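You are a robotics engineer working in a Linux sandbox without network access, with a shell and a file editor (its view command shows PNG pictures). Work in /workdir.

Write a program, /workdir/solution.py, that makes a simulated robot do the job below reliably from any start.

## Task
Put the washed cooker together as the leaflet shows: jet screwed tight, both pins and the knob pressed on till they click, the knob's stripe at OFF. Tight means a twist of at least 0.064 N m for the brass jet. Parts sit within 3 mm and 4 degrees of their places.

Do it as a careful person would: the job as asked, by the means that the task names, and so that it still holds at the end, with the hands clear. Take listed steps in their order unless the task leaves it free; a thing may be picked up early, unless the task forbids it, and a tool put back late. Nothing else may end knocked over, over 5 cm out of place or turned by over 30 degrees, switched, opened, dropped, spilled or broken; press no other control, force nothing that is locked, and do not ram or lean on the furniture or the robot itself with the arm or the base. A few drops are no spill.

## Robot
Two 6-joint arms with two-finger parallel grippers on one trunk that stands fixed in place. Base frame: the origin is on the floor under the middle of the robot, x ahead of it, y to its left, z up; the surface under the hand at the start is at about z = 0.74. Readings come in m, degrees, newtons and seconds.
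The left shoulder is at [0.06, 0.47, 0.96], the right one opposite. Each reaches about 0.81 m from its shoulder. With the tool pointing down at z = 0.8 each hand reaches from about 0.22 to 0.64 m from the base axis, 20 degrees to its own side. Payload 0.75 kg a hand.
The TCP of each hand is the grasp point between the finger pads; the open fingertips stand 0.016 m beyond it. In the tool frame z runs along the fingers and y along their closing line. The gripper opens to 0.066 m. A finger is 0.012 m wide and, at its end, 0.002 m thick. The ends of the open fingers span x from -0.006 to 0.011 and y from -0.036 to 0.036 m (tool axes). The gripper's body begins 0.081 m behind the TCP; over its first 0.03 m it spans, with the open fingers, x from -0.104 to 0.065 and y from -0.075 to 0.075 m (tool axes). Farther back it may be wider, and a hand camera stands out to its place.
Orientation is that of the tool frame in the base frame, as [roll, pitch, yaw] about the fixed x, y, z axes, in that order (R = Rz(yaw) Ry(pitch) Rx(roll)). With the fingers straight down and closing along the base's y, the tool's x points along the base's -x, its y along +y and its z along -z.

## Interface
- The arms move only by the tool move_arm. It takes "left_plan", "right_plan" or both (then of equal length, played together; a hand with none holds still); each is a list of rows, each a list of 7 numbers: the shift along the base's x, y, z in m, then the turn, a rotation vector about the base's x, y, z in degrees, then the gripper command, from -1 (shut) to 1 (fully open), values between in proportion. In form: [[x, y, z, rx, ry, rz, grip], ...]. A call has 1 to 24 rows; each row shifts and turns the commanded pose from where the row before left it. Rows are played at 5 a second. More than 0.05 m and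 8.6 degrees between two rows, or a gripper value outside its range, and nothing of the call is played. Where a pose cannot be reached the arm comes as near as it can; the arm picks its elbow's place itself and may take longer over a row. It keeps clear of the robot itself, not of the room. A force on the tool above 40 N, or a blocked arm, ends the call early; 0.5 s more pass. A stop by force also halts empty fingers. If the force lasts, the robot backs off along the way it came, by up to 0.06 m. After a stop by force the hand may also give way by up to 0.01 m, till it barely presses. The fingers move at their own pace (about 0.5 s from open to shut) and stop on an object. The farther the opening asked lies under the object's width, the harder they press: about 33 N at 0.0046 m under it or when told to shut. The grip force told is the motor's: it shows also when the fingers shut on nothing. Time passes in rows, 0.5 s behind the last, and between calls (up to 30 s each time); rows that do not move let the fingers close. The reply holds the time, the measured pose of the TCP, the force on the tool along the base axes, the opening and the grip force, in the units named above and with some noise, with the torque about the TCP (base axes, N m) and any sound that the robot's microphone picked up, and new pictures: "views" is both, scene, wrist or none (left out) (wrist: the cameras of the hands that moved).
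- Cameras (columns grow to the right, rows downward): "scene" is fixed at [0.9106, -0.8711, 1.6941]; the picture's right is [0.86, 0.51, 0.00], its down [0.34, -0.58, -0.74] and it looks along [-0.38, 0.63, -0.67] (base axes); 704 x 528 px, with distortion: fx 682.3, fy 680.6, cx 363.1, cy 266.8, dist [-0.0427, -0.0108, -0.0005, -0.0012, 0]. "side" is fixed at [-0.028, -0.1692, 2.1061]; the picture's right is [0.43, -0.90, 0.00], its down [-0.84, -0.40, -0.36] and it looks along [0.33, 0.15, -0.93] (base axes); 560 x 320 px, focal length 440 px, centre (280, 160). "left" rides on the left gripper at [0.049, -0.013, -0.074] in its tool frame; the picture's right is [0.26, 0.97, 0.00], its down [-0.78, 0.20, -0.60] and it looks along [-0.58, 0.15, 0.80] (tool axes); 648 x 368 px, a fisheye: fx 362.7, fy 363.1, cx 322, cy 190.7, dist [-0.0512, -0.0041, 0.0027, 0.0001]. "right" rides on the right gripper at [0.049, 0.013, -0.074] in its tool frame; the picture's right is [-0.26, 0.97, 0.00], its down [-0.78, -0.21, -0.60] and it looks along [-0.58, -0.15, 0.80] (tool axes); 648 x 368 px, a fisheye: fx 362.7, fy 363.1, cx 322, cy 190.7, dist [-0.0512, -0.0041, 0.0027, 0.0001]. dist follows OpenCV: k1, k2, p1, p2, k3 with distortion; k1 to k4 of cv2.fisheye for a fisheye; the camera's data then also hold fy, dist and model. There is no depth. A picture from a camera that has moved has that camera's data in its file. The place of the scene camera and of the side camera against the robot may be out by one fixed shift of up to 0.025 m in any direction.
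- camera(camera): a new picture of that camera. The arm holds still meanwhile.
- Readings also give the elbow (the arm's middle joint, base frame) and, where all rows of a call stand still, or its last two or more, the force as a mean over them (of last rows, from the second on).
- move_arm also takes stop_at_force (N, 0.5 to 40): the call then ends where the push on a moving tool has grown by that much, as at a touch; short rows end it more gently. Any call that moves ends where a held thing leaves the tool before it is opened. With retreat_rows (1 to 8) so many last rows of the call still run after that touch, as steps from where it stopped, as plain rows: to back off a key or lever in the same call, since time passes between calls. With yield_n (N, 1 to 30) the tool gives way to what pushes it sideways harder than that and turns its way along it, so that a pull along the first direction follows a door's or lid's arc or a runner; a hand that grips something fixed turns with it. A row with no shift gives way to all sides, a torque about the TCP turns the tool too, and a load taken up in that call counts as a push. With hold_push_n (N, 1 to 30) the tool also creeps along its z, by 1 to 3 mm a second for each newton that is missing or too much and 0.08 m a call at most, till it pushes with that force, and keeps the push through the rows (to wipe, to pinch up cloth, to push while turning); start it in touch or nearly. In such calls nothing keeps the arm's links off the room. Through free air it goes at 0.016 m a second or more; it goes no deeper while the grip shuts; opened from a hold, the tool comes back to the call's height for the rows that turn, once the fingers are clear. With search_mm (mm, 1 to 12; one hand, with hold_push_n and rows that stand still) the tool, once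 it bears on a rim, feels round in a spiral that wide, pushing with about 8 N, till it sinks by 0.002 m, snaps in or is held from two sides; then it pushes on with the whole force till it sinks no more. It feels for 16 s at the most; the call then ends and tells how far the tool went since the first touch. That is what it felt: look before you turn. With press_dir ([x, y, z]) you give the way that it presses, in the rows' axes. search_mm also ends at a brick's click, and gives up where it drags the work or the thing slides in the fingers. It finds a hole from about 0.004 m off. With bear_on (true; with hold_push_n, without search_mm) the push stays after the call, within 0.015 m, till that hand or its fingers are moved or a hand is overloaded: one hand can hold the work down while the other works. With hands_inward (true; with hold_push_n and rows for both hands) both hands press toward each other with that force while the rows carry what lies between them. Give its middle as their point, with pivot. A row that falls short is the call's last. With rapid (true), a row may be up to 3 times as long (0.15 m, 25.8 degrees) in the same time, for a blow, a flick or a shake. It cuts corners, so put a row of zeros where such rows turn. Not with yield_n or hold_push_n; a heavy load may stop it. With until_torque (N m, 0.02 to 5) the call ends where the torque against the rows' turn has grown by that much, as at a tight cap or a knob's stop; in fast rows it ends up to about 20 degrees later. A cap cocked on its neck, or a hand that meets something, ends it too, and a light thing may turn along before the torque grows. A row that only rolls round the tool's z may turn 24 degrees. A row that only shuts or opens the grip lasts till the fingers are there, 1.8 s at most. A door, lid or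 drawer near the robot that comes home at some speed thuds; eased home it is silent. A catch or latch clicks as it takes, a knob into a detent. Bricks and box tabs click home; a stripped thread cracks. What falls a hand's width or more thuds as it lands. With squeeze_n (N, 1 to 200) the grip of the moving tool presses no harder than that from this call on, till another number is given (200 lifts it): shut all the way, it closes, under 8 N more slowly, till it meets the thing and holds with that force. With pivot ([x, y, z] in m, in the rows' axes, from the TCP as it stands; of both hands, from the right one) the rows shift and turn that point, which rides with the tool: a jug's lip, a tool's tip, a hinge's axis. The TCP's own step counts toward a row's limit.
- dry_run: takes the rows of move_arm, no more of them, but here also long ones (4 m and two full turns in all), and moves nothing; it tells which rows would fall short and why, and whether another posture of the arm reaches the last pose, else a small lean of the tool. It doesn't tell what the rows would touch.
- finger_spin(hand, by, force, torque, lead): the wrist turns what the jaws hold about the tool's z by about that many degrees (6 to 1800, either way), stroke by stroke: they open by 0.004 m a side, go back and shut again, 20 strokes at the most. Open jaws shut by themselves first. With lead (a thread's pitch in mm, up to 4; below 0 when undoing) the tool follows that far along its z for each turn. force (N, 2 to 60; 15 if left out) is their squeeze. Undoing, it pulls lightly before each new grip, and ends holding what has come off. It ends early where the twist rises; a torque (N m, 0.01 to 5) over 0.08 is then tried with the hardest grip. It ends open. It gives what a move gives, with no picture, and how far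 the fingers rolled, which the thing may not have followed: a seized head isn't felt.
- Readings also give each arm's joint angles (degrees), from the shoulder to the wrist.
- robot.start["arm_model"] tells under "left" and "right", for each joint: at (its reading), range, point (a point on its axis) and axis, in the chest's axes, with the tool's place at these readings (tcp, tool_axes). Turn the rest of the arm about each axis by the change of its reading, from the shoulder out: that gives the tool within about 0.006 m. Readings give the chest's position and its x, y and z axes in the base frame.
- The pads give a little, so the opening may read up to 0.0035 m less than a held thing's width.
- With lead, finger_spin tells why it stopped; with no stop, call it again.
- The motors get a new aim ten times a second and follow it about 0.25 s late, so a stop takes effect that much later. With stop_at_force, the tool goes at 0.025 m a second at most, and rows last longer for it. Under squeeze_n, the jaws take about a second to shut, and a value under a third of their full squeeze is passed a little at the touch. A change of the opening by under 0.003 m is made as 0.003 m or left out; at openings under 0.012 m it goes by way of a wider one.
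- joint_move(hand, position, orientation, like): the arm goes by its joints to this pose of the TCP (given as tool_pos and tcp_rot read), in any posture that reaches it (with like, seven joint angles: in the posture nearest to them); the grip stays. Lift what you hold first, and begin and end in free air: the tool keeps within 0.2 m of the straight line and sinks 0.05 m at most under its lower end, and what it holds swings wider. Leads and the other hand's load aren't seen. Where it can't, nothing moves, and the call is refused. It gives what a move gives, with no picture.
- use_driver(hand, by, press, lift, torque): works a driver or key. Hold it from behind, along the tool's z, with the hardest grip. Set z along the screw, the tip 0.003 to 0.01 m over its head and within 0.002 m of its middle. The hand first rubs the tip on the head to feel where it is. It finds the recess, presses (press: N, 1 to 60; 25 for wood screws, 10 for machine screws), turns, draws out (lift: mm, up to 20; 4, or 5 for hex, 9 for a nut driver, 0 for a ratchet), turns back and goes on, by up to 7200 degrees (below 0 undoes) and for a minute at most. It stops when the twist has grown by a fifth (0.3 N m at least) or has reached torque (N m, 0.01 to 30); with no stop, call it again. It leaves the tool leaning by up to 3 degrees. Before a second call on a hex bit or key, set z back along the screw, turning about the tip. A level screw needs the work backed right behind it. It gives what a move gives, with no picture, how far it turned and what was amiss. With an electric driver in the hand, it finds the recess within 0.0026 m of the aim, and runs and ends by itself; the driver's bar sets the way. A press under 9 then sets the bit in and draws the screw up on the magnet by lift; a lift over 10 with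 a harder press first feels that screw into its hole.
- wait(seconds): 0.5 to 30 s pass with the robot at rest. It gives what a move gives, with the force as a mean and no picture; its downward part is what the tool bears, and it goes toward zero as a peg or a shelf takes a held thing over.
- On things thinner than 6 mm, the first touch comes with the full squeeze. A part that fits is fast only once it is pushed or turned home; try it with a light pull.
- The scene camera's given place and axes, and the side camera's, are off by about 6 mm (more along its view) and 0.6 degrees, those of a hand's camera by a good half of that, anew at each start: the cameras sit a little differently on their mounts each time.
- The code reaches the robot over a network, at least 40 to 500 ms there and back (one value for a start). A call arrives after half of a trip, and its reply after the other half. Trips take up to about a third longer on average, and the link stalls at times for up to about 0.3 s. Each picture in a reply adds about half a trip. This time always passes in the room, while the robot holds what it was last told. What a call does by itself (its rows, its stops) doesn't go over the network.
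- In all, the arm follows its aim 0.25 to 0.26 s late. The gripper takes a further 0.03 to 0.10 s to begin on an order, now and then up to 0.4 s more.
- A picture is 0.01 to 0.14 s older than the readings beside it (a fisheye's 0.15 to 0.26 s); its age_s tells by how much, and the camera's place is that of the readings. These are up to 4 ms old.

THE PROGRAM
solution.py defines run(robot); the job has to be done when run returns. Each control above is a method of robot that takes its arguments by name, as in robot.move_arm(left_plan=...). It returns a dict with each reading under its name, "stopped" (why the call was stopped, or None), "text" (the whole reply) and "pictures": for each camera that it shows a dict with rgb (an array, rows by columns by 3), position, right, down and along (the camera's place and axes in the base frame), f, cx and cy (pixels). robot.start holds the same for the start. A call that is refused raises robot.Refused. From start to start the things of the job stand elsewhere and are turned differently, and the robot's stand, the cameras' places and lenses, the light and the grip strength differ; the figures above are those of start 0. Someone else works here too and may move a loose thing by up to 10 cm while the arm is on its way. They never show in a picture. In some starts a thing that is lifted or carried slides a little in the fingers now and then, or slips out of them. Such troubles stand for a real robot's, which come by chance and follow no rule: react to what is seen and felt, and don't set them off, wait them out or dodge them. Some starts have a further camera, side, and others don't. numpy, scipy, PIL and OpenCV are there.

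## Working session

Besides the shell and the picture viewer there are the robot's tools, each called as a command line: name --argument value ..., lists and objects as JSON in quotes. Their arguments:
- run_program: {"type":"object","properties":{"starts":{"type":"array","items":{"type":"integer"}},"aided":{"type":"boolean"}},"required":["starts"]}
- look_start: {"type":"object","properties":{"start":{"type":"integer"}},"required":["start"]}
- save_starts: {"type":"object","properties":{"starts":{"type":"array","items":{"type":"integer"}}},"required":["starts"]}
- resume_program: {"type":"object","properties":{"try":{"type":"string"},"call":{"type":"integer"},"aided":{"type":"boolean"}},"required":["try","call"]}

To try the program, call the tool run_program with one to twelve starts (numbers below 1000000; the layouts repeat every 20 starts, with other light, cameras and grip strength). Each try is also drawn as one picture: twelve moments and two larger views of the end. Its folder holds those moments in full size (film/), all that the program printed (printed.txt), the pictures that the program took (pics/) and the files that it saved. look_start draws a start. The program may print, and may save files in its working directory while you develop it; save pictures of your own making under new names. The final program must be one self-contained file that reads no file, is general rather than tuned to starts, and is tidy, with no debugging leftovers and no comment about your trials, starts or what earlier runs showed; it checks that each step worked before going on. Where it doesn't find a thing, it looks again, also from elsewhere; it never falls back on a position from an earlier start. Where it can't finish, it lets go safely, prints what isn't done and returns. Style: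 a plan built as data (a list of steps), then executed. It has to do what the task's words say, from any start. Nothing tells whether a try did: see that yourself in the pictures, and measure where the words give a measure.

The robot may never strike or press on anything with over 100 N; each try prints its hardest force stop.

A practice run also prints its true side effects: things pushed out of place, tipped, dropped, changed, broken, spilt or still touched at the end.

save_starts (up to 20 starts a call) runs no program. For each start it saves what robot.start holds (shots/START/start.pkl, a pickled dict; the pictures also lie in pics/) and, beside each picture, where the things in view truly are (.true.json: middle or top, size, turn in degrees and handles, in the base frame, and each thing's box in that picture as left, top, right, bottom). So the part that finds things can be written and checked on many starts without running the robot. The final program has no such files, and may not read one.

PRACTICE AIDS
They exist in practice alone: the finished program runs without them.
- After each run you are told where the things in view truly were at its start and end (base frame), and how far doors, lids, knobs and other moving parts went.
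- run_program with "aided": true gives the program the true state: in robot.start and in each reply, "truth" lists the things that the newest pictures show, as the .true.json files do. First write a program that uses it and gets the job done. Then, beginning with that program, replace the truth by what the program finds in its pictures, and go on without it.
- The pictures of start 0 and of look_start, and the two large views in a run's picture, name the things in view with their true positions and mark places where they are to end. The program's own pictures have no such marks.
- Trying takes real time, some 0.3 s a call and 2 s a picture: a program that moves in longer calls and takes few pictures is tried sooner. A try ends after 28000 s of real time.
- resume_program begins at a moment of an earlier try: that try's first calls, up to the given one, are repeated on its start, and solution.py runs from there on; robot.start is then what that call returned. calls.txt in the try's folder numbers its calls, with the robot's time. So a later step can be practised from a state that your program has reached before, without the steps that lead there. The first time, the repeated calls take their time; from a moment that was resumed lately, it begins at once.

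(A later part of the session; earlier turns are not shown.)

```bash
cd /workdir; cat src/f_survey.py src/f_zfind.py src/g_work.py src/h_scout.py
```

```text
# ---------------------------------------------------------------- calibration

def fit_mount(views, mount):
    """The camera's true place on the hand, from pictures of its own fingers."""
    def finger_edges(view, _):
        edges = [line(*ends, 1.3 * MM) for finger in on_fingers(FINGER_EDGES, view.opening) for ends in finger]
        return [np.vstack(column) for column in zip(*edges)]

    bare = [View(view.picture, mount) for view in views]
    for view, taken in zip(bare, views):
        view.opening = taken.opening
    shifts = lattice(1.2 * MM, 10 * MM, 10 * MM, 22 * MM) @ mount[:3, :3].T
    loose = np.kron(np.eye(2), mount[:3, :3]) * spread(2.5, 2.5, 5, 0.12, 0.12, 0.12)
    scores = sum(view.scan(*finger_edges(view, None), shifts, 2.5) for view in bare)
    fits = [fit_edges(bare, finger_edges, np.eye(4), loose, (5, 4, 3, 2, 2), start=frame(shifts[k]))
            for k in peaks(shifts, scores, 2.5 * MM, 6)]
    best = max(fits, key=lambda fit: fit.matched)
    return inverse(best.pose) @ mount


def redness(colours):
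    return (colours[..., 0] - colours[..., 1]) / (colours.sum(-1) + 30)


def spot_cooker(view, near, within):
    """Looks for the cooker in one picture: first its well, then the copper socket beside it."""
    guesses = []
    for tile in lattice(60 * MM, within + 29 * MM, within + 29 * MM, 0):
        pose = upright(near + tile)
        points, ways = outline(BURNER, pose, view.eye, 5 * MM)
        shifts = lattice(2.5 * MM, 30 * MM, 30 * MM, 0)
        for lift in (-12, 0, 12):
            lifted = shifts + unit(view.eye - pose[:3, 3]) * lift * MM
            scores = view.scan(carry(pose, points), ways, lifted, 2.5)
            guesses.append(np.r_[pose[:3, 3] + lifted[scores.argmax()], scores.max()])
    guesses, fits = np.array(guesses), []
    for k in peaks(guesses[:, :3], guesses[:, 3], 8 * MM, 4):
        poses = [upright(guesses[k, :3], yaw) for yaw in range(0, 360, 3)]
        sockets = np.array([carry(pose, np.r_[COPPER_SOCKET, 9] * MM) for pose in poses])
        smooth = cv2.GaussianBlur(view.image * view.free[..., None], (0, 0), 4)
        pose = poses[redness(sample(smooth, view.project(sockets))).argmax()]
        fits.append(fit_shape([view], COOKER, pose, spread(8, 8, 8, 2, 2, 3), (10, 8, 8, 6, 6, 4, 4, 3, 2)))
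    return max(fits, key=lambda fit: fit.matched)


class Survey:
    """Where the cooker stands for one arm and how that arm errs, fitted to its sightings of the cooker."""

    def __init__(self, arm):
        self.arm, self.sightings, self.cooker = arm, [], None

    def add(self, view, fit):
        lever = np.eye(6)
        lever[:3, 3:] = np.cross(fit.pose[:3, 3] - view.tool[:3, 3], np.eye(3))
        noise = lever @ np.diag(spread(0.25, 0.25, 0.25, 0.07, 0.07, 0.07) ** 2) @ lever.T
        weights = np.linalg.inv(np.linalg.cholesky(np.linalg.inv(fit.information + np.eye(6)) + noise))
        self.sightings.append((view.joints, inverse(view.tool) @ fit.pose, weights))

        def cooker(x):
            return upright([x[15], x[16], COOKER_TOP], x[17])

        def misses(x):
            seen = [weights @ gap(cooker(x), self.arm.chain.pose(joints, x[:15]) @ relative)
                    for joints, relative, weights in self.sightings]
            return np.concatenate([miss / (1 + miss @ miss / 25) ** 0.25 for miss in seen] + [x[:15] / ERROR_SIZE])

        start = np.r_[self.arm.errors, fit.pose[:2, 3], yaw_of(fit.pose)]
        result = least_squares(misses, start, x_scale=np.r_[ERROR_SIZE, 5 * MM, 5 * MM, 1], max_nfev=15)
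        self.arm.errors, self.cooker, self.misses = result.x[:15], cooker(result.x), result.fun

    def sight(self, view):
        """Adds what a picture shows of the cooker, if it does."""
        fit = Fit(None)
        if len(self.sightings) >= 2:
            fit = fit_shape([view], COOKER, self.cooker, spread(4, 4, 4, 1, 1, 1), (8, 6, 4, 3, 2, 2))
        if fit.share < 0.5:
            near = (WORK_PLACE, 150 * MM) if self.cooker is None else (self.cooker[:3, 3], 50 * MM)
            fit = max(fit, spot_cooker(view, *near), key=lambda fit: fit.matched)
        if fit.share > 0.4 and fit.matched > 100:
            self.add(view, fit)

    @property
    def sound(self):
        """Whether enough sightings agree with each other."""
        return len(self.sightings) >= 6 and np.sqrt(np.mean(self.misses[:-15] ** 2)) < 1.5


# ---------------------------------------------------------------- finding parts

def judge(views, part, fit):
    """Rates a fit by its edges, its colours and how much of the part shows."""
    whole = max(len(edges_of(part.solids)(view, fit.pose)[0]) for view in views)
    colour = max(view.colour_match(part.solids, fit.pose)[0] for view in views)
    fit.merit = fit.share * min(1, 0.3 + colour) * min(1, 2 * fit.expected / whole)
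    return fit


def refine(views, part, pose, rise=1.5):
    """Fits a part that rests near this pose, trying each way it can be turned."""
    if part.period and tilt_of(pose) < 45:
        shifts, guesses = lattice(1 * MM, 3 * MM, 3 * MM, 0), []
        for yaw in np.arange(0, part.period, max(3, part.period / 36)):
            turned = pose @ upright((0, 0, 0), yaw)
            points, ways = edges_of(part.solids)(views[-1], turned)
            scores = views[-1].scan(carry(turned, points), ways @ turned[:3, :3].T, shifts, 1.0)
            guesses.append(np.r_[shifts[scores.argmax()], yaw, scores.max()])
        guesses = np.array(guesses)
        starts = [shifted(pose @ upright((0, 0, 0), guesses[k, 3]), guesses[k, :3])
                  for k in peaks(guesses[:, 3:4], guesses[:, 4], part.period / 5, 3)]
    else:
        starts = [pose]
    sigma = spread(3, 3, rise, 0.3, 0.3, 5 if part.period or tilt_of(pose) > 45 else 0)
    return max((judge(views, part, fit_shape(views, part.solids, start, sigma, (4, 3, 2.5, 2))) for start in starts),
               key=lambda fit: fit.merit)


def spot(view, part, guess, within, vacant):
    """The best match for a part in one picture, among vacant places level with the guess and within reach of it."""
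    half, guesses = min(within, 45 * MM), []
    for tile in lattice(2 * half, within + half - MM, within + half - MM, 0):
        pose = shifted(guess, tile)
        pixel = np.linalg.norm(view.eye - pose[:3, 3]) / view.focal[0]
        shifts = lattice(2.5 * pixel, half, half, 0)
        shown = view.sees(carry(pose, [0, 0, part.height]) + shifts) | (part.radius > 30 * MM)
        shifts = shifts[shown & vacant(part, pose[:3, 3] + shifts)]
        if len(shifts) and pixel < 1.7 * MM and view.sees(carry(pose, lattice(half, half, half, 0))).any():
            points, ways = outline(part.solids, pose, view.eye, max(4 * pixel, part.radius / 6))
            scores = view.scan(carry(pose, points), ways @ pose[:3, :3].T, shifts, 1.6)
            scores *= 0.3 + view.colour_match(part.solids, pose, shifts)
            guesses += [np.r_[tile + shifts[k], scores[k]] for k in peaks(shifts, scores, 6 * MM, 2)]
    guesses = np.array(guesses).reshape(-1, 4)
    fits = [refine([view], part, shifted(guess, guesses[k, :3]))
            for k in peaks(guesses[:, :3], guesses[:, 3], 6 * MM, min(4, len(guesses)))]
    return max(fits, key=lambda fit: fit.merit, default=Fit(guess))


# ---------------------------------------------------------------- grasping

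PAD = np.array([3, 0, 9]) * MM            # tool frame: where the pads take a part
FINGERTIP = np.array([8, 0, 15.5]) * MM   # and their lowest corner


def grasp_pose(part, foot, azimuth, lean):
    """The tool's pose for holding a part whose foot is at this point."""
    axes = hand_axes(azimuth, lean)
    between = foot + about("z", azimuth) @ [part.ahead, part.aside, part.tip]
    return frame(between - np.r_[(axes @ PAD)[:2], (axes @ FINGERTIP)[2]], axes)


def hand_points(opening):
    """Points on the outside of the fingers and the gripper's body, in the tool frame."""
    corners = FINGER_BULK[0]
    finger = np.vstack([line(corners[a], corners[b], 4 * MM)[0] for a, b in ((1, 4), (4, 6), (0, 5), (3, 8))]
                       + [corners, FINGER_BULK[1], FINGER_BULK[2]])
    body = lattice(10 * MM, 85 * MM, 75 * MM, 0) + np.array([-15, 0, -81]) * MM
    return np.vstack(on_fingers(finger, opening) + [body])


def clearance(points, things):
    """How near the points come to the table or to the things, which are pairs of solids and their pose."""
    return min([points[:, 2].min() - TABLE + 10 * MM] + [
        solid.distance(carry(inverse(pose), points)).min()
        for solids, pose in things for solid in solids if solid.high > solid.low])


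# ---------------------------------------------------------------- a hand that looks

SURVEY_AIMS = [(0.37, 0.26), (0.37, 0.44), (0.58, 0.44), (0.58, 0.24)]
CLOSE_SEARCH = (8, 6, 4, 3, 2, 2)


class Scout(Arm):
    """An arm with its own measure of where things stand. fitted gives the parts on the cooker, in its frame."""

    def __init__(self, robot, side, fitted):
        super().__init__(robot, side)
        self.sign = 1 if side == "left" else -1
        self.fitted, self.places, self.cooker = fitted, {}, None
        self.part = self.held = None

    def model(self, without=None):
        """The cooker as it is built so far."""
        return COOKER + [solid.moved(at) for part, at in self.fitted.items() if part is not without
                         for solid in part.solids]

    def things(self, without):
        return [(BODY + self.model(without), self.cooker)] + [
            (part.solids, pose) for part, pose in self.places.items() if part is not without]

    def raised(self, pose):
        """The pose at a height where the hand and its load pass over everything, drawn in if the arm needs it."""
        safe = COOKER_TOP + max(solid.high for solid in self.model()) + 22 * MM
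        lowest = carry(pose, hand_points(self.grip))[:, 2].min()
        if self.part:
            lowest = min(lowest, (pose @ self.held)[2, 3])
        inward = unit((self.chain.shoulder - pose[:3, 3]) * [1, 1, 0])
        options = (shifted(pose, max(0, safe - lowest) * UP + back * MM * inward) for back in range(0, 80, 4))
        return next((option for option in options if self.solve(option) is not None), pose)

    def travel(self, pose):
        self.move(self.raised(self.aim), self.raised(pose), pose, linger=1)

    def park(self):
        self.travel(frame([0.33, 0.4 * self.sign, 0.97], hand_axes(-15 * self.sign)))

    def look_at(self, point, distance, lean=0, aside=0, roll=0):
        """A picture of the point, in a list that is empty if the arm cannot get there."""
        pose = self.viewpoint(np.array(point), distance * MM, lean, aside, roll)
        if pose is None:
            return []
        self.travel(pose)
        self.rest()
        return [self.look()]

    def calibrate(self):
        """Finds the camera's place on the hand, then the cooker and the arm's errors."""
        self.travel(self.viewpoint(WORK_PLACE, 0.3))
        views = []
        for opening in (20 * MM, FULL_OPENING):
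            self.set_grip(opening)
            views.append(self.look())
        self.mount = fit_mount(views, self.mount)
        for _ in range(3):
            survey = Survey(self)
            for stand in CALIBRATION_VIEWS:
                for view in self.look_at(WORK_PLACE if survey.cooker is None else survey.cooker[:3, 3], *stand):
                    survey.sight(view)
            if survey.sound:
                self.cooker = survey.cooker
                return
        raise Setback("the cooker is not to be seen")

    def see_cooker(self, view, without=None):
        """Corrects the cooker's place by a picture; tells whether that shows it near where it was."""
        fit = fit_shape([view], self.model(without), self.cooker, spread(4, 4, 0.7, 0.2, 0.2, 1), CLOSE_SEARCH)
        seen = fit.share > 0.4 and fit.matched > 60
        if seen:
            self.cooker = upright([*fit.pose[:2, 3], COOKER_TOP], yaw_of(fit.pose))
        return seen

    def find_cooker(self):
        """Looks for the cooker after it may have been pushed."""
        model, shifts = self.model(), lattice(3 * MM, 110 * MM, 110 * MM, 0)
        for distance, aside in ((240, 0), (300, 25), (300, -25)):
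            for view in self.look_at(self.cooker[:3, 3], distance, aside=aside):
                view.blockers = [(self.part.solids, view.tool @ self.held)] if self.part else []
                points, ways = outline(model, self.cooker, view.eye, 8 * MM)
                scores = view.scan(carry(self.cooker, points), ways @ self.cooker[:3, :3].T, shifts, 2.5)
                starts = [self.cooker] + [shifted(self.cooker, shifts[k]) for k in peaks(shifts, scores, 10 * MM, 3)]
                fit = max((fit_shape([view], model, start, spread(8, 8, 0.7, 0.2, 0.2, 5), (14, 12, 10) + CLOSE_SEARCH)
                           for start in starts), key=lambda fit: fit.matched)
                if fit.share > 0.4 and fit.matched > 100:
                    self.cooker = upright([*fit.pose[:2, 3], COOKER_TOP], yaw_of(fit.pose))
                    return
        raise Setback("the cooker is not to be seen")

    def vacant(self, part, feet):
        """At which of these points a loose part could stand: on the cooker or beside it, and clear of the rest."""
        local, burner = carry(inverse(self.cooker), feet), self.cooker[:3, 3]
        vacant = (TOP.distance(local * [1, 1, 0]) < MM) == (local[:, 2] > -30 * MM)
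        vacant &= (feet[:, 0] < burner[0] + 0.17) | (abs(feet[:, 1] - burner[1]) > 0.33)    # the leaflet
        for other, pose in self.places.items():
            if other is not part:
                apart = np.linalg.norm((feet - pose[:3, 3])[:, :2], axis=1)
                vacant &= (apart > other.radius + part.radius - 6 * MM) | (apart < other.radius - part.radius - 30 * MM)
        return vacant

    def guesses(self, views, part, near, within):
        """Where these pictures may show a part, the likeliest place first."""
        for view in views:
            view.blockers = [(BODY, self.cooker)]
        fits = [spot(view, part, upright(near), within, self.vacant) for view in views]
        fits = [fit for fit in fits if fit.merit > 0.35]
        votes = [sum(other.merit for other in fits if flat(gap(fit.pose, other.pose)) < 15 * MM) + fit.merit / 10
                 for fit in fits]
        return [fits[k].pose for k in peaks(np.array([fit.pose[:3, 3] for fit in fits]), votes, 15 * MM, len(fits))]

    def survey(self, parts, lean=-9):
        """Looks over this hand's side of the table and notes where the parts seem to be; gives the pictures."""
        self.grip = FULL_OPENING
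        views = [view for x, y in SURVEY_AIMS for view in self.look_at([x, self.sign * y, TABLE], 360, lean)]
        for part in parts:
            for pose in self.guesses(views, part, [0.5, 0.3 * self.sign, part.stands], 0.35)[:1]:
                self.places[part] = pose
        return views

    def haunts(self, part):
        """Places to look for a part: where it was, what shows round there, then what shows anywhere."""
        if part in self.places:
            last = self.places.pop(part)
            yield last
            views = self.look_at(last[:3, 3], 300) + self.look_at(last[:3, 3], 270, aside=30)
            for level in (part.stands, COOKER_TOP):
                yield from self.guesses(views, part, [*last[:2, 3], level], 0.14)
        for lean in (-9, 12):
            yield from self.guesses(self.survey([], lean), part, [0.5, 0.3 * self.sign, part.stands], 0.35)
            views = self.look_at(self.cooker[:3, 3], 330, lean)
            yield from self.guesses(views, part, self.cooker[:3, 3], 0.18)

    def find(self, part):
        """Finds a loose part and measures its place from close by; gives that picture."""
        self.grip = FULL_OPENING
        for guess in self.haunts(part):
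            for _ in range(2):
                for view in self.look_at(carry(guess, [0, 0, part.height / 2]), 260 if part.radius > 50 * MM else 170):
                    fit = spot(view, part, guess, 30 * MM, self.vacant)
                    if fit.merit > 0.5 and flat(gap(guess, fit.pose)) < 20 * MM:
                        self.places[part] = fit.pose
                        return view
                    guess = fit.pose if fit.merit > 0.5 else None
                if guess is None:
                    break
        raise Setback(f"the {part.name} is not to be seen")
```

```bash
cd /workdir; cat src/i_hand.py src/j_fit.py src/k_job.py
```

```text
# ---------------------------------------------------------------- a hand that carries

class Hand(Scout):
    """Picks parts up and carries them. held is the part's pose in the tool frame, facing the hand's azimuth at its goal."""

    def seat(self, part):
        """A part's pose on the finished cooker."""
        pose = self.cooker @ frame(part.seat)
        return upright(pose[:3, 3], self.azimuth(pose[:3, 3]) - part.turns[0]) if part.swing else pose

    def ways(self, part, pose, lean, things, swing=0):
        """The turns of the hand against a part in this pose that are within reach and clear, with their costs."""
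        foot, points, found = pose[:3, 3], hand_points(part.opening), {}
        for turn in part.turns:
            azimuth = yaw_of(pose) + turn
            off = abs(wrap(azimuth - self.azimuth(foot)))
            grasps = [grasp_pose(part, foot, azimuth + more, lean) for more in {-swing, 0, swing}]
            if off < 145 and all(map(self.reaches, grasps)) and self.reaches(shifted(grasps[0], (part.entry + 15 * MM) * UP)):
                room = min(clearance(carry(grasp, points), things) for grasp in grasps)
                if room > MM:
                    found[turn] = 0.15 * off + 3 * max(0, 8 - room / MM)
        return found

    def plan(self, part, start, goal, doubt=lambda azimuth: 0):
        """The easiest way to take a part from start to goal: its cost, the lean, and the hand's turn at each end."""
        best, things = (np.inf, None, None, None), self.things(part)
        for lean in range(0, 49, 3):
            places = self.ways(part, goal, lean, things, part.swing) if lean < best[0] else {}
            for first, cost in (self.ways(part, start, lean, things) if places else {}).items():
                cost += lean + doubt(yaw_of(start) + first)
                for last, more in places.items():
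                    if cost + more < best[0] and (not part.period or (first - last) % part.period == 0):
                        best = cost + more, lean, first, last
        return best

    def doubt(self, view, part, failed):
        """Rates the azimuths for a grasp by the edges (a tray's rim) under low fingertips, and by failed grasps."""
        zone = lattice(2 * MM, 9 * MM, 8 * MM, 0) + [0, part.opening / 2 + 8 * MM, 8 * MM]
        view.blockers = [(part.solids, self.places[part])]

        def doubt(azimuth):
            between = upright(self.places[part][:3, 3], azimuth) @ frame([part.ahead, part.aside, 0])
            clutter = max(view.clutter(carry(between, zone * [1, side, 1])) for side in (1, -1))
            return 60 * clutter * (part.tip < 10 * MM) + 30 * sum(abs(wrap(azimuth - old, 180)) < 25 for old in failed)
        return doubt

    def pick(self, view, part, lean, turn, failed):
        """Takes a part that the view has just shown, and lifts it. failed collects the azimuths of grasps that miss."""
        def grasp():
            return grasp_pose(part, self.places[part][:3, 3], yaw_of(self.places[part]) + turn, lean)

        self.grip, above = part.opening, (part.height - part.tip + 6 * MM) * UP
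        self.travel(shifted(grasp(), above + 20 * MM * UP))
        self.settle(shifted(grasp(), above), 1 * MM)
        close, view.blockers = self.look(), []
        sigma = spread(3, 3, 2, 0.3, 0.3, 4 if part.period else 0)
        if fit_shape([close], part.solids, self.places[part], sigma).share < 0.4:
            raise Setback(f"the {part.name} has been moved")
        self.places[part] = fit_shape([view, close], part.solids, self.places[part], sigma).pose
        failed.append(yaw_of(self.places[part]) + turn)
        if self.sink(grasp()) > 3 * MM:
            raise Setback(f"the fingers met something beside the {part.name}")
        self.set_grip(0, squeeze_n=200)
        self.rest(3)
        if not -5 * MM < self.opening - part.width < 2.5 * MM:
            raise Setback(f"the fingers missed the {part.name}")
        failed.pop()
        # The pads centre the part and turn it square to themselves.
        meant, shown = inverse(grasp()) @ self.places[part], inverse(self.tool) @ self.places[part]
        self.part, self.held = part, nudged(meant, gap(meant, shown) * [1, 0, 1, 0, 1, 0])
        self.origin = self.places.pop(part)[:3, 3], heading(self.tool[:3, 1]) - 90
        self.relax()
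        self.rise(12 * MM)
        self.move(self.raised(self.aim), step=12 * MM, linger=1)
        self.rest()
        self.see_held(self.look())

    def see_held(self, view):
        """Corrects the held part's pose by a picture, as it may have slid or swung between the pads."""
        part, pose, axes = self.part, view.tool @ self.held, view.tool[:3, :3]
        basis = np.kron(np.eye(2), axes)
        basis[:3, 3:] = np.cross(axes.T, pose[:3, 3] - carry(view.tool, PAD)).T
        slim = part.radius < 10 * MM
        fit = fit_shape([view], part.solids, pose, basis * spread(1, 0.5, 1, 0.5, 0.5 if slim else 2, 1))
        if fit.share < 0.55:
            loose = basis * spread(5, 0.5, 5, 0.5, 8, 2)
            starts = [nudged(pose, loose @ [x, 0, z, 0, swung, 0]) for x in (-1, 0, 1) for z in (-1, 0, 1) for swung in (-1, 0, 1)]
            other = max((fit_shape([view], part.solids, pose, loose, start=start) for start in starts),
                        key=lambda fit: fit.matched)
            fit = other if other.matched > 1.25 * fit.matched else fit
        if fit.share < 0.25:
            raise Setback(f"the {part.name} is not to be seen in the hand")
        self.held = inverse(view.tool) @ fit.pose

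    def over(self, foot, turned=0.0):
        """The tool's pose that holds the part upright with its foot at this point."""
        grasp = inverse(self.held)
        return upright(foot, yaw_of(self.cooker) + self.facing + turned - heading(grasp[:3, 1]) + 90) @ grasp

    @property
    def foot(self):
        return (self.tool @ self.held)[:3, 3]

    def bring(self, at, height):
        """Carries the part to a height over a point of the cooker, and measures both anew; gives that point."""
        for _ in range(2):
            self.travel(self.over(carry(self.cooker, at) + height * UP))
            self.rest()
            view = self.look()
            self.see_held(view)
            view.blockers = [(self.part.solids, view.tool @ self.held)]
            if self.see_cooker(view):
                return carry(self.cooker, at)
            self.find_cooker()
        return carry(self.cooker, at)

    def gauge(self, level):
        """Corrects the held part's distance from the camera, now that its foot bears on this level."""
        sight = self.foot - (self.tool @ self.mount)[:3, 3]
        excess = np.clip(self.foot[2] - level, -2 * MM, 2 * MM)
        self.held = inverse(self.tool) @ shifted(self.tool @ self.held, -sight * excess / sight[2])

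    def let_go(self):
        """Opens the fingers and takes them straight up."""
        part = self.part
        self.relax()
        self.places[part] = upright(self.foot, yaw_of(self.tool @ self.held))
        self.part = None
        self.set_grip(part.opening)
        self.rise(part.height - part.tip + 8 * MM)

    def put_back(self):
        """Sets the part down where it was taken from."""
        foot, azimuth = self.origin
        self.facing = azimuth - yaw_of(self.cooker)
        self.travel(self.over(foot + 15 * MM * UP))
        self.sink(self.over(foot), 3 * MM)
        self.let_go()

    def recover(self):
        """Gets clear after a setback. The hand keeps a part that it still holds."""
        lost = "left the tool" in self.reply["text"]
        self.relax()
        if self.part and (lost or self.opening < self.part.width - 5 * MM):
            self.places[self.part] = upright([*self.foot[:2], self.part.stands])
            self.part = None
        if not self.part:
            self.set_grip(min(max(self.grip, self.opening + 12 * MM), FULL_OPENING))
        self.move(self.raised(self.aim), step=8 * MM)

    def inspect(self, part):
        """Looks from two sides at a part just fitted, and gives its pose on the cooker."""
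        seat, views = self.seat(part), []
        self.grip = FULL_OPENING
        for aside in (-25, 25, 0):
            if len(views) < 2:
                views += self.look_at(carry(seat, [0, 0, part.height / 2]), 240 if part.radius > 50 * MM else 150, aside=aside)
        model = self.model(part)
        for view in views:
            view.blockers = [(part.solids, seat)]
            fit = fit_shape([view], model, self.cooker, spread(3, 3, 0.7, 0.2, 0.2, 0.7), CLOSE_SEARCH)
            view.pose, view.blockers = self.cooker @ inverse(fit.pose) @ view.pose, [(model, self.cooker)]
        sigma = spread(3, 3, 3, 5, 5, 5 if part.period else 0)
        return max((fit_shape(views, part.solids, seat, sigma, CLOSE_SEARCH, shifted(seat, high * UP))
                    for high in np.linspace(0, part.entry, 4)), key=lambda fit: fit.matched)


# ---------------------------------------------------------------- ways of fitting a part

NUDGES = np.array([(0, 0, 0), (-1.2, 0, 0), (1.2, 0, 0), (0, 1.2, 0), (0, -1.2, 0)]) * MM
PLATE, STUD = BURNER[0].high, JET.seat[2] + JET.entry


def lower(hand, at, entry):
    """Sets the held part down on a point of the cooker, trying beside it if the part stays high."""
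    foot = hand.bring(at, entry + 12 * MM)
    for nudge in NUDGES:
        aim = foot + about("z", hand.azimuth(foot)) @ nudge
        hand.settle(hand.over(aim + (entry + 3 * MM) * UP), 0.8 * MM)
        height = hand.sink(hand.over(aim), beyond=2 * MM)
        if height < 3 * MM:
            hand.let_go()
            return
        hand.relax()
        hand.rise(entry + 8 * MM - height)
    raise Setback(f"the {hand.part.name} does not go down")


def dab(hand, point, depth):
    """Swoops the held part's foot onto a point and aims on below it. Gives where the foot ends: out, left, up."""
    axes = about("z", hand.azimuth(point))
    hand.swoop(hand.over(point + 0.3 * MM * UP), hand.over(point - depth * UP))
    return axes.T @ (hand.foot - point)


def land(hand, mouth, depth, within, rim):
    """Gets the held part's foot into a narrow mouth, no more than within off its middle; searches if it meets the rim."""
    axes, grid = about("z", hand.azimuth(mouth)), lattice(0.25, 3, 3, 0)
    belief = np.exp(-((grid / [1, 0.7, 1]) ** 2).sum(1) / 2)
    catches = np.exp(-((grid[:, None] - grid) ** 2).sum(2) / 0.9 ** 2)
    trim = np.zeros(3)
    for attempt in range(14):
        aim = grid[(catches @ belief).argmax()] * MM
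        miss = dab(hand, mouth + axes @ (aim + trim), depth) + trim
        if miss[2] < -1.8 * MM:
            if flat(miss) < within * (1 + attempt / 10):
                return
            trim = trim - 0.4 * miss * [1, 1, 0]
        else:
            if rim and attempt == 0:
                hand.gauge(mouth[2])
            for slid in (0, 1):
                belief *= 1 - 0.7 * np.exp(-(np.linalg.norm((grid - (aim + miss) / MM + [slid, 0, 0])[:, :2], axis=1) / 0.9) ** 4)
        hand.move(hand.over(mouth + axes @ aim + 5 * MM * UP), step=4 * MM)
    raise Setback(f"the {hand.part.name} does not find its seat")


def press(hand):
    """Pushes down, harder and harder, till the held part clicks."""
    for force in range(3, 34, 3):
        hand.rest(2, push=np.r_[-force * UP, 0, 0, 0])
        if "snap" in hand.heard or "click" in hand.heard:
            hand.let_go()
            return
    raise Setback(f"the {hand.part.name} does not click")


def set_down(hand, part):
    lower(hand, part.seat, part.entry)


def plug_in(hand, part):
    """A pin keeps the tilt with which it clicks, so it has to go in dead over its socket."""
    mouth = hand.bring(part.seat, part.entry + 15 * MM) + part.entry * UP
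    beside = carry(hand.cooker, about("z", 17 * np.sign(part.seat[1])) @ part.seat * [1, 1, 0] + PLATE * UP)
    hand.settle(hand.over(mouth + 3 * MM * UP), 0.9 * MM, 3)
    hand.move(hand.over(beside + 20 * MM * UP), step=6 * MM)
    dab(hand, beside, 5 * MM)
    hand.gauge(beside[2])
    hand.move(hand.over(beside + 20 * MM * UP), step=6 * MM)
    hand.heard = ""
    land(hand, mouth, 6 * MM, 0.45 * MM, False)
    press(hand)


def press_on(hand, part):
    mouth = hand.bring(part.seat, part.entry + 15 * MM) + part.entry * UP
    hand.settle(hand.over(mouth + 3 * MM * UP), 0.8 * MM, 2)
    hand.heard = ""
    dab(hand, mouth, 6 * MM)
    press(hand)


def twist(hand, axis, lean, squeeze, step):
    """One stroke on the jet. Tells whether it stood fast, which shows as its corners wedging the fingers apart."""
    def at(turn):
        return grasp_pose(JET, axis, hand.azimuth(axis) + turn, lean)

    hand.grip = 24 * MM
    hand.play([hand.goal] * 2 + hand.route([at(turn) for turn in np.linspace(-JET.swing, JET.swing, 10)[1:]], 25 * MM))
    hand.set_grip(0, squeeze_n=squeeze)
    openings = [hand.opening]
    for turn in np.linspace(JET.swing, -JET.swing, 1 + 2 * JET.swing // step)[1:]:
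        hand.move(at(turn + step / 2), at(turn))
        openings.append(hand.opening)
        if openings[-1] > min(openings) + 0.7 * MM:
            return True
    return False


def screw_on(hand, part):
    """Sets the jet on its stud, runs it down with a light grip and tightens it with a firmer one."""
    mouth = hand.bring(part.seat, part.entry + 20 * MM) + part.entry * UP
    hand.settle(hand.over(mouth + 3 * MM * UP), 0.9 * MM, 3)
    land(hand, mouth, 5 * MM, 2 * MM, True)
    foot, lean = hand.foot, 180 - tilt_of(hand.tool)
    axis = np.r_[(foot + mouth)[:2] / 2, mouth[2] - 3.6 * MM]
    hand.move(*[hand.over(foot - 1.5 * MM * UP, turn) for turn in np.linspace(0, -part.swing, 6)[1:]])
    hand.part = None
    for _ in range(40):
        if twist(hand, axis, lean, 10, 11) and twist(hand, axis, lean, 22, 6):
            hand.part = part
            hand.let_go()
            return
    raise Setback("the jet does not get tight")


# ---------------------------------------------------------------- the job

# The leaflet's steps: each part, and how it is fitted.
PLAN = [(JET, screw_on), (TUBE, set_down), (SENSOR, plug_in), (SPARK, plug_in), (HEAD, set_down), (CROWN, set_down),
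        (CAP, set_down), (RING, set_down), (COLLAR, set_down), (KNOB, press_on), (SUPPORT, set_down)]
# Free spots on the cooker's top, where a small part can change hands.
STOPS = np.array([(-135, 0, 0), (-135, 60, 0), (-80, 105, 0), (70, 105, 0)]) * MM
ATTEMPTS = 5


class Job:
    def __init__(self, robot):
        self.fitted, self.busy = {}, None
        self.hands = {side: Hand(robot, side, self.fitted) for side in ("right", "left")}
        self.sides = {part: part.side for part in PARTS}
        self.failed = {part: [] for part in PARTS}

    def use(self, side):
        """The hand of this side, with the other out of its way."""
        hand = self.hands[side]
        if hand is not self.busy:
            self.hands["left" if side == "right" else "right"].park()
            self.busy = hand
            if hand.cooker is None:
                hand.calibrate()
            else:
                hand.find_cooker()
        return hand

    def prepare(self):
        for side in ("left", "right"):
            self.use(side).survey([part for part in PARTS if part.side == side])

    def relay(self, giver, part, doubt, limit):
        """The best way to the seat with a stop on the cooker's top: the plan to that stop, the stop, the next hand."""
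        best = None
        for stop in (upright(at, yaw) for at in STOPS for yaw in range(0, part.period or 1, 30)):
            for taker in self.hands.values():
                onward = 15 + taker.plan(part, taker.cooker @ stop, taker.seat(part))[0]
                if onward < limit:
                    plan = giver.plan(part, giver.places[part], giver.cooker @ stop, doubt)
                    if plan[0] / 2 + onward < limit:
                        best, limit = (plan, stop, taker), plan[0] / 2 + onward
        return best

    def fetch(self, part):
        """Gets a part into a hand that can fit it."""
        hand = self.use(self.sides[part])
        while hand.part is not part:
            view = hand.find(part)
            doubt, goal = hand.doubt(view, part, self.failed[part]), hand.seat(part)
            plan, relay = hand.plan(part, hand.places[part], goal, doubt), None
            if part in (COLLAR, KNOB) and plan[0] > 45 and hand.places[part][2, 3] < COOKER_TOP - 30 * MM:
                relay = self.relay(hand, part, doubt, plan[0])
            if relay:
                plan, stop, taker = relay
                goal = hand.cooker @ stop
            _, lean, first, last = plan
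            if lean is None:
                raise Setback(f"the {part.name} is out of reach")
            hand.facing = yaw_of(goal) + last - yaw_of(hand.cooker)
            hand.pick(view, part, lean, first, self.failed[part])
            if relay:
                lower(hand, stop[:3, 3], 2 * MM)
                del hand.places[part]
                self.sides[part], hand = taker.side, self.use(taker.side)
                hand.places[part] = hand.cooker @ stop
        return hand

    def check(self, hand, part):
        """Takes a part as fitted if the pictures show it in its seat."""
        fit = hand.inspect(part)
        self.fitted[part] = part.seat
        del hand.places[part]

    def step(self, part, fit):
        for attempt in range(ATTEMPTS):
            try:
                hand = self.fetch(part)
                fit(hand, part)
                self.check(hand, part)
                return
            except Setback as setback:
                print(f"{part.name}: {setback}")
                self.busy.recover()
        raise Setback(f"the {part.name} could not be fitted")

    def finish(self):
        """Lets go of anything still held and takes the hands clear."""
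        for hand in self.hands.values():
            if hand.part:
                hand.put_back()
            hand.park()


def run(robot):
    job = Job(robot)
    try:
        job.prepare()
        for part, fit in PLAN:
            job.step(part, fit)
    except Setback as setback:
        print(f"Stopped: {setback}.")
    job.finish()
    missing = [part.name for part, _ in PLAN if part not in job.fitted]
    print("Not fitted: " + ", ".join(missing) + "." if missing else "The cooker is put together.")
```

```bash
cd /workdir; cat dev/spy.py dev/dev.sh dev/build.sh dev/ed.py; cat dev/lay.py; nproc; free -g
```

```text
# ================= development logging (never part of the final file)
import pickle, time, traceback, glob as _glob, os as _os
np.set_printoptions(suppress=True, linewidth=220, precision=1)
SHORT={'spare cooker body':'body','mixing tube':'tube','burner head':'head','brass burner crown':'crown','burner cap':'cap','drip ring':'ring','spare pan support':'supp','knob collar':'collar','brass jet':'jet','spare cooker knob':'knob','spark pin':'spark','flame sensor':'sensor','pin block':'block','pan support tray':'trayL','burner tray':'trayR','cooker leaflet':'leaf'}
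NAME={'jet':JET,'tube':TUBE,'sensor':SENSOR,'spark':SPARK,'head':HEAD,'crown':CROWN,'cap':CAP,'ring':RING,'collar':COLLAR,'knob':KNOB,'supp':SUPPORT}
KEY={p:n for n,p in NAME.items()}
TRUTH={}; LOG=[]; _f=open('log.txt','w'); _t0=time.time(); _R=[None]; _TAG=['']
def log(*a): print(f'[{_R[0].n}]',*a,file=_f,flush=True)
def note(reply):
    for t in reply.get('truth',[]) or []: TRUTH[SHORT.get(t['name'],t['name'])]=t
class Spy:
    def __init__(s,r): s.r=r; s.start=r.start; s.Refused=r.Refused; s.n=0; note(r.start); _R[0]=s
    def __getattr__(s,k):
        def f(**kw):
            out=getattr(s.r,k)(**kw); s.n+=1; note(out); s.last=out
            if out.get('stopped'): log('   STOP',out['stopped'])
            if out.get('heard'): log('   HEARD',out['heard'])
            if 'out of reach' in out['text']: log('   SHORT',[l for l in out['text'].split('\n') if 'out of reach' in l])
            return out
        return f
def mm(g): return np.r_[g[:3]*1e3,g[3:]/DEG]
def tcooker():
    t=TRUTH['body']; return upright([*t['centre'][:2],COOKER_TOP],t['yaw']+90)@frame([24.7*MM,0,0])
def own(arm,part):
    t=TRUTH[KEY[part]]; return arm.cooker@inverse(tcooker())@upright([*t['centre'][:2],t['foot_top_z'][0]],t['yaw']+90)
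def terr(arm,part,pose):
    if KEY[part] not in TRUTH or 'body' not in TRUTH: return ''
    o=own(arm,part); return f"T-err {(pose[:3,3]-o[:3,3])*1e3}"+(f" yaw {wrap(yaw_of(pose)-yaw_of(o),part.period):.0f}" if part.period else '')+f" Ttilt {TRUTH[KEY[part]]['tilt']}"
def rel(part):
    if KEY[part] not in TRUTH or 'body' not in TRUTH: return ''
    t=TRUTH[KEY[part]]; p=carry(inverse(tcooker()),[*t['centre'][:2],t['foot_top_z'][0]])
    return f"T-seat {(p-part.seat)*1e3} yaw {wrap(t['yaw']-TRUTH['body']['yaw']):.0f} Ttilt {t['tilt']}"
def hook(owner,name,after=None,before=None):
    old=getattr(owner,name) if owner else globals()[name]
    def new(*a,**k):
        tag=_TAG[0]; _TAG[0]=name if name not in('look','look_at','settle','sink','dab','read') else tag
        try:
            b=before(*a,**k) if before else None
            r=old(*a,**k)
        finally: _TAG[0]=tag
        if after: after(r,b,*a,**k)
        return r
    if owner: setattr(owner,name,new)
    else: globals()[name]=new
def _look(v,b,h):
    LOG.append(dict(n=_R[0].n,tag=_TAG[0],side=h.side,pic={k:x for k,x in v.picture.items() if k!='truth'},joints=v.joints,tool=v.tool,pose=v.pose,open=v.opening,truth=dict(TRUTH),cooker=h.cooker,part=KEY.get(h.part),held=h.held,step=_STEP[0],
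        places={KEY[p]:x for p,x in h.places.items()},fitted=[KEY[p] for p in h.fitted]))
_STEP=['']
hook(Arm,'look',_look)
hook(Scout,'calibrate',lambda r,b,h: log(h.side,'calibrated',h.errors[:9]/DEG,h.errors[9:12]*1e3,h.errors[12:]/DEG,'cooker',h.cooker[:2,3]*1e3,round(yaw_of(h.cooker),1)))
hook(Scout,'survey',lambda r,b,h,parts,*a: [log('  survey',KEY[p],(h.places[p][:3,3]*1e3,terr(h,p,h.places[p])) if p in h.places else 'NONE') for p in parts])
hook(Scout,'find',lambda r,b,h,p: log('  found',h.side,h.places[p][:3,3]*1e3,terr(h,p,h.places[p]),'looks',len(LOG)-b),lambda h,p:len(LOG))
hook(Scout,'find_cooker',lambda r,b,h: log('  find_cooker',h.side,mm(gap(b,h.cooker))),lambda h:h.cooker)
_FIT=[None]
def _lastfit(r,b,*a,**k): _FIT[0]=r; _FITS.append(r)
_FITS=[]
hook(None,'fit_shape',_lastfit)
def shares(b): return ' '.join(f'{f.matched:.0f}/{f.share:.2f}' for f in _FITS[b:][:3])
def nf(*a,**k): del _FITS[:]; return 0
hook(Scout,'see_cooker',lambda r,b,h,*a: log('  see_cooker',r,mm(gap(b,h.cooker)),shares(0)),lambda h,*a:(nf(),h.cooker)[1])
hook(Hand,'pick',None,lambda h,v,p,lean,turn,failed: log('  pick lean',lean,'azimuth',round(wrap(yaw_of(h.places[p])+turn)),'radial',round(h.azimuth(h.places[p][:3,3])),'facing',round(wrap(h.facing+yaw_of(h.cooker))),'radial',round(h.azimuth(h.seat(p)[:3,3]))) or nf())
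def _held0(h,v):
    s=shares(0) if _TAG[0]=='x' else ''; nf(); return h.held
hook(Hand,'see_held',lambda r,b,h,v: log('  held',mm(gap(b,h.held)),shares(0),len(_FITS),'open',round(h.opening*1e3,1),terr(h,h.part,v.tool@h.held)),_held0)
hook(Arm,'sink',lambda r,b,h,pose,*a,**k: log('  sink',mm(gap(pose,h.tool)),'F',h.reply[h.side+'_contact_force'],shares(0) if not h.part else rel(h.part)))
hook(Arm,'settle',lambda r,b,h,pose,*a,**k: log('  settle',_R[0].n-b,mm(gap(pose,h.tool))),lambda *a,**k:_R[0].n)
hook(None,'dab',lambda r,b,h,point,depth: log('  dab at',about('z',h.azimuth(point)).T@(point-h.seat(h.part)[:3,3])*1e3,'->',r*1e3,rel(h.part)))
hook(Hand,'let_go',lambda r,b,h: log('  let go',rel(b)),lambda h:(log('  before let go',about('z',h.azimuth(h.foot)).T@(h.foot-h.seat(h.part)[:3,3])*1e3,'push',h.push[2],rel(h.part)),h.part)[1])
_OP=[]
hook(Arm,'read',lambda r,b,h,reply:_OP.append((h.opening*1e3,reply[h.side+'_torque'][2])))
def _tw0(*a): del _OP[:]; return TRUTH.get('jet',{}).get('yaw',0)
hook(None,'twist',lambda r,b,h,axis,lean,sq,step: log('  twist',sq,r,np.array(_OP)[1:,0],'T',np.round(np.array(_OP)[1:,1]*100).astype(int),'turned',wrap(TRUTH.get('jet',{}).get('yaw',0)-b),rel(JET)),_tw0)
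def _insp(r,b,h,p):
    g=gap(h.seat(p),r.pose); log('  inspect',h.cooker[:3,:3].T@g[:3]*1e3,h.cooker[:3,:3].T@g[3:]/DEG,f'{r.matched:.0f}/{r.share:.2f}','cooker',shares(0)[:15],'|',rel(p))
hook(Hand,'inspect',_insp,nf)
hook(Hand,'recover',None,lambda h: log('  RECOVER',traceback.format_exc().strip().split('\n')[-1]))
hook(Job,'relay',lambda r,b,*a: log('  relay',None if r is None else (r[0],r[1][:3,3]*1e3,round(yaw_of(r[1])),r[2].side),'limit',a[-1],f'{time.time()-b:.0f}s'),lambda *a:time.time())
def _pack(job):
    def k(d): return {KEY[p]:x for p,x in d.items()}
    hands={s:{**{a:b for a,b in h.__dict__.items() if a not in('robot','fitted','places','part','chain')},'chain':h.chain.__dict__,'places':k(h.places),'part':KEY.get(h.part)} for s,h in job.hands.items()}
    return _R[0].n,hands,k(job.fitted),job.busy.side,k(job.sides),dict(TRUTH)
def _step0(job,part,fit):
    _STEP[0]=KEY[part]; log('STEP',KEY[part],f'{time.time()-_t0:.0f}s'); pickle.dump(_pack(job),open(f'cp_{KEY[part]}.pkl','wb'))
hook(Job,'step',None,_step0)
_run=run
def run(robot):
    robot=Spy(robot)
    try:
        if RESUME:
            n,hands,fitted,busy,sides,T=pickle.load(open(f'/workdir/runs/{RESUME[0]}/cp_{RESUME[1]}.pkl','rb')); robot.n=n; TRUTH.update(T)
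            def k(d): return {NAME[p]:x for p,x in d.items()}
            job=Job.__new__(Job); job.fitted=k(fitted); job.sides=k(sides); job.failed={p:[] for p in PARTS}; job.hands={}
            for s,d in hands.items():
                h=job.hands[s]=Hand.__new__(Hand); h.__dict__.update(d); h.robot=robot; h.fitted=job.fitted; h.places=k(d['places']); h.part=NAME.get(d['part']); h.chain=Chain.__new__(Chain); h.chain.__dict__.update(d['chain'])
            job.busy=job.hands[busy]
            for part,fit in PLAN:
                if part not in job.fitted: job.step(part,fit)
                if KEY[part]==UNTIL: break
        elif UNTIL:
            job=Job(robot); job.prepare()
            for part,fit in PLAN:
                job.step(part,fit)
                if KEY[part]==UNTIL: break
        else: _run(robot)
    except Exception:
        log('CRASH',traceback.format_exc()); print(traceback.format_exc()[-400:])
    finally:
        log('END',f'{time.time()-_t0:.0f}s'); pickle.dump(LOG,open('log.pkl','wb'))
#!/bin/bash
# dev.sh [until] [run step]: builds solution.py with logging
cd /workdir; cp dev/spy.py /tmp/x.py; [ -n "$EXTRA" ] && cat $EXTRA >> /tmp/x.py
echo "UNTIL='$1'" >> /tmp/x.py
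if [ -n "$2" ]; then echo "RESUME=('$2','$3')" >> /tmp/x.py; grep "STEP $3" runs/$2/log.txt; else echo "RESUME=None" >> /tmp/x.py; fi
dev/build.sh /tmp/x.py
#!/bin/bash
# build.sh [experiment file]: concatenates src/*.py (and the experiment, whose run() wins) into solution.py
cd /workdir; cat src/*.py $1 > solution.py; python3 -m py_compile solution.py && wc -l solution.py
def sub(fn,a,b,cnt=1):
    fn=fn if fn.startswith('/') else __import__('glob').glob('/workdir/src/'+fn+'*')[0]
    s=open(fn).read(); assert a in s,(fn,a); open(fn,'w').write(s.replace(a,b,cnt))
import pickle,cv2,numpy as np,json
short={'spare cooker body':'body','mixing tube':'tube','burner head':'head','brass burner crown':'crown','burner cap':'cap','drip ring':'ring','spare pan support':'supp','knob collar':'collar','brass jet':'jet','spare cooker knob':'knob','spark pin':'spark','flame sensor':'sensor','pin block':'block','pan support tray':'trayL','burner tray':'trayR','cooker leaflet':'leaf'}
def truth(s):
    T={}
    for c in ['scene','left','right','side']:
        try:
            for t in json.load(open(f'/workdir/shots/{s}/pics/000_{c}.true.json'))['things']: T[short.get(t['name'],t['name'])]=t
        except FileNotFoundError: pass
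    return T
if __name__=='__main__':
  for grp,ref in ((['body','trayR','trayL','leaf'],None),(['head','crown','cap','jet','tube','ring'],'trayR'),(['block','spark','sensor','knob','collar','supp'],'trayL')):
    print(grp)
    for s in range(20):
        T=truth(s); o=f'{s:2d} '
        for n in grp:
            if n not in T: o+=' '*20; continue
            c=np.array(T[n]['centre']); y=T[n]['yaw']
            if ref:
                a=np.radians(T[ref]['yaw']+90); d=c-T[ref]['centre']
                c=np.array([d[0]*np.cos(a)+d[1]*np.sin(a),-d[0]*np.sin(a)+d[1]*np.cos(a),c[2]])
            o+=f'|{c[0]*1000:4.0f} {c[1]*1000:4.0f} {c[2]*1000:3.0f} {y:4.0f} '
        print(o)
  print(set(n for s in range(20) for n in truth(s)))
  for n in short.values(): print(n,set(tuple(truth(s)[n]['size']) for s in range(20) if n in truth(s)))
2
               total        used        free      shared  buff/cache   available
Mem:               3           0           3           0           0           3
Swap:              0           0           0
```

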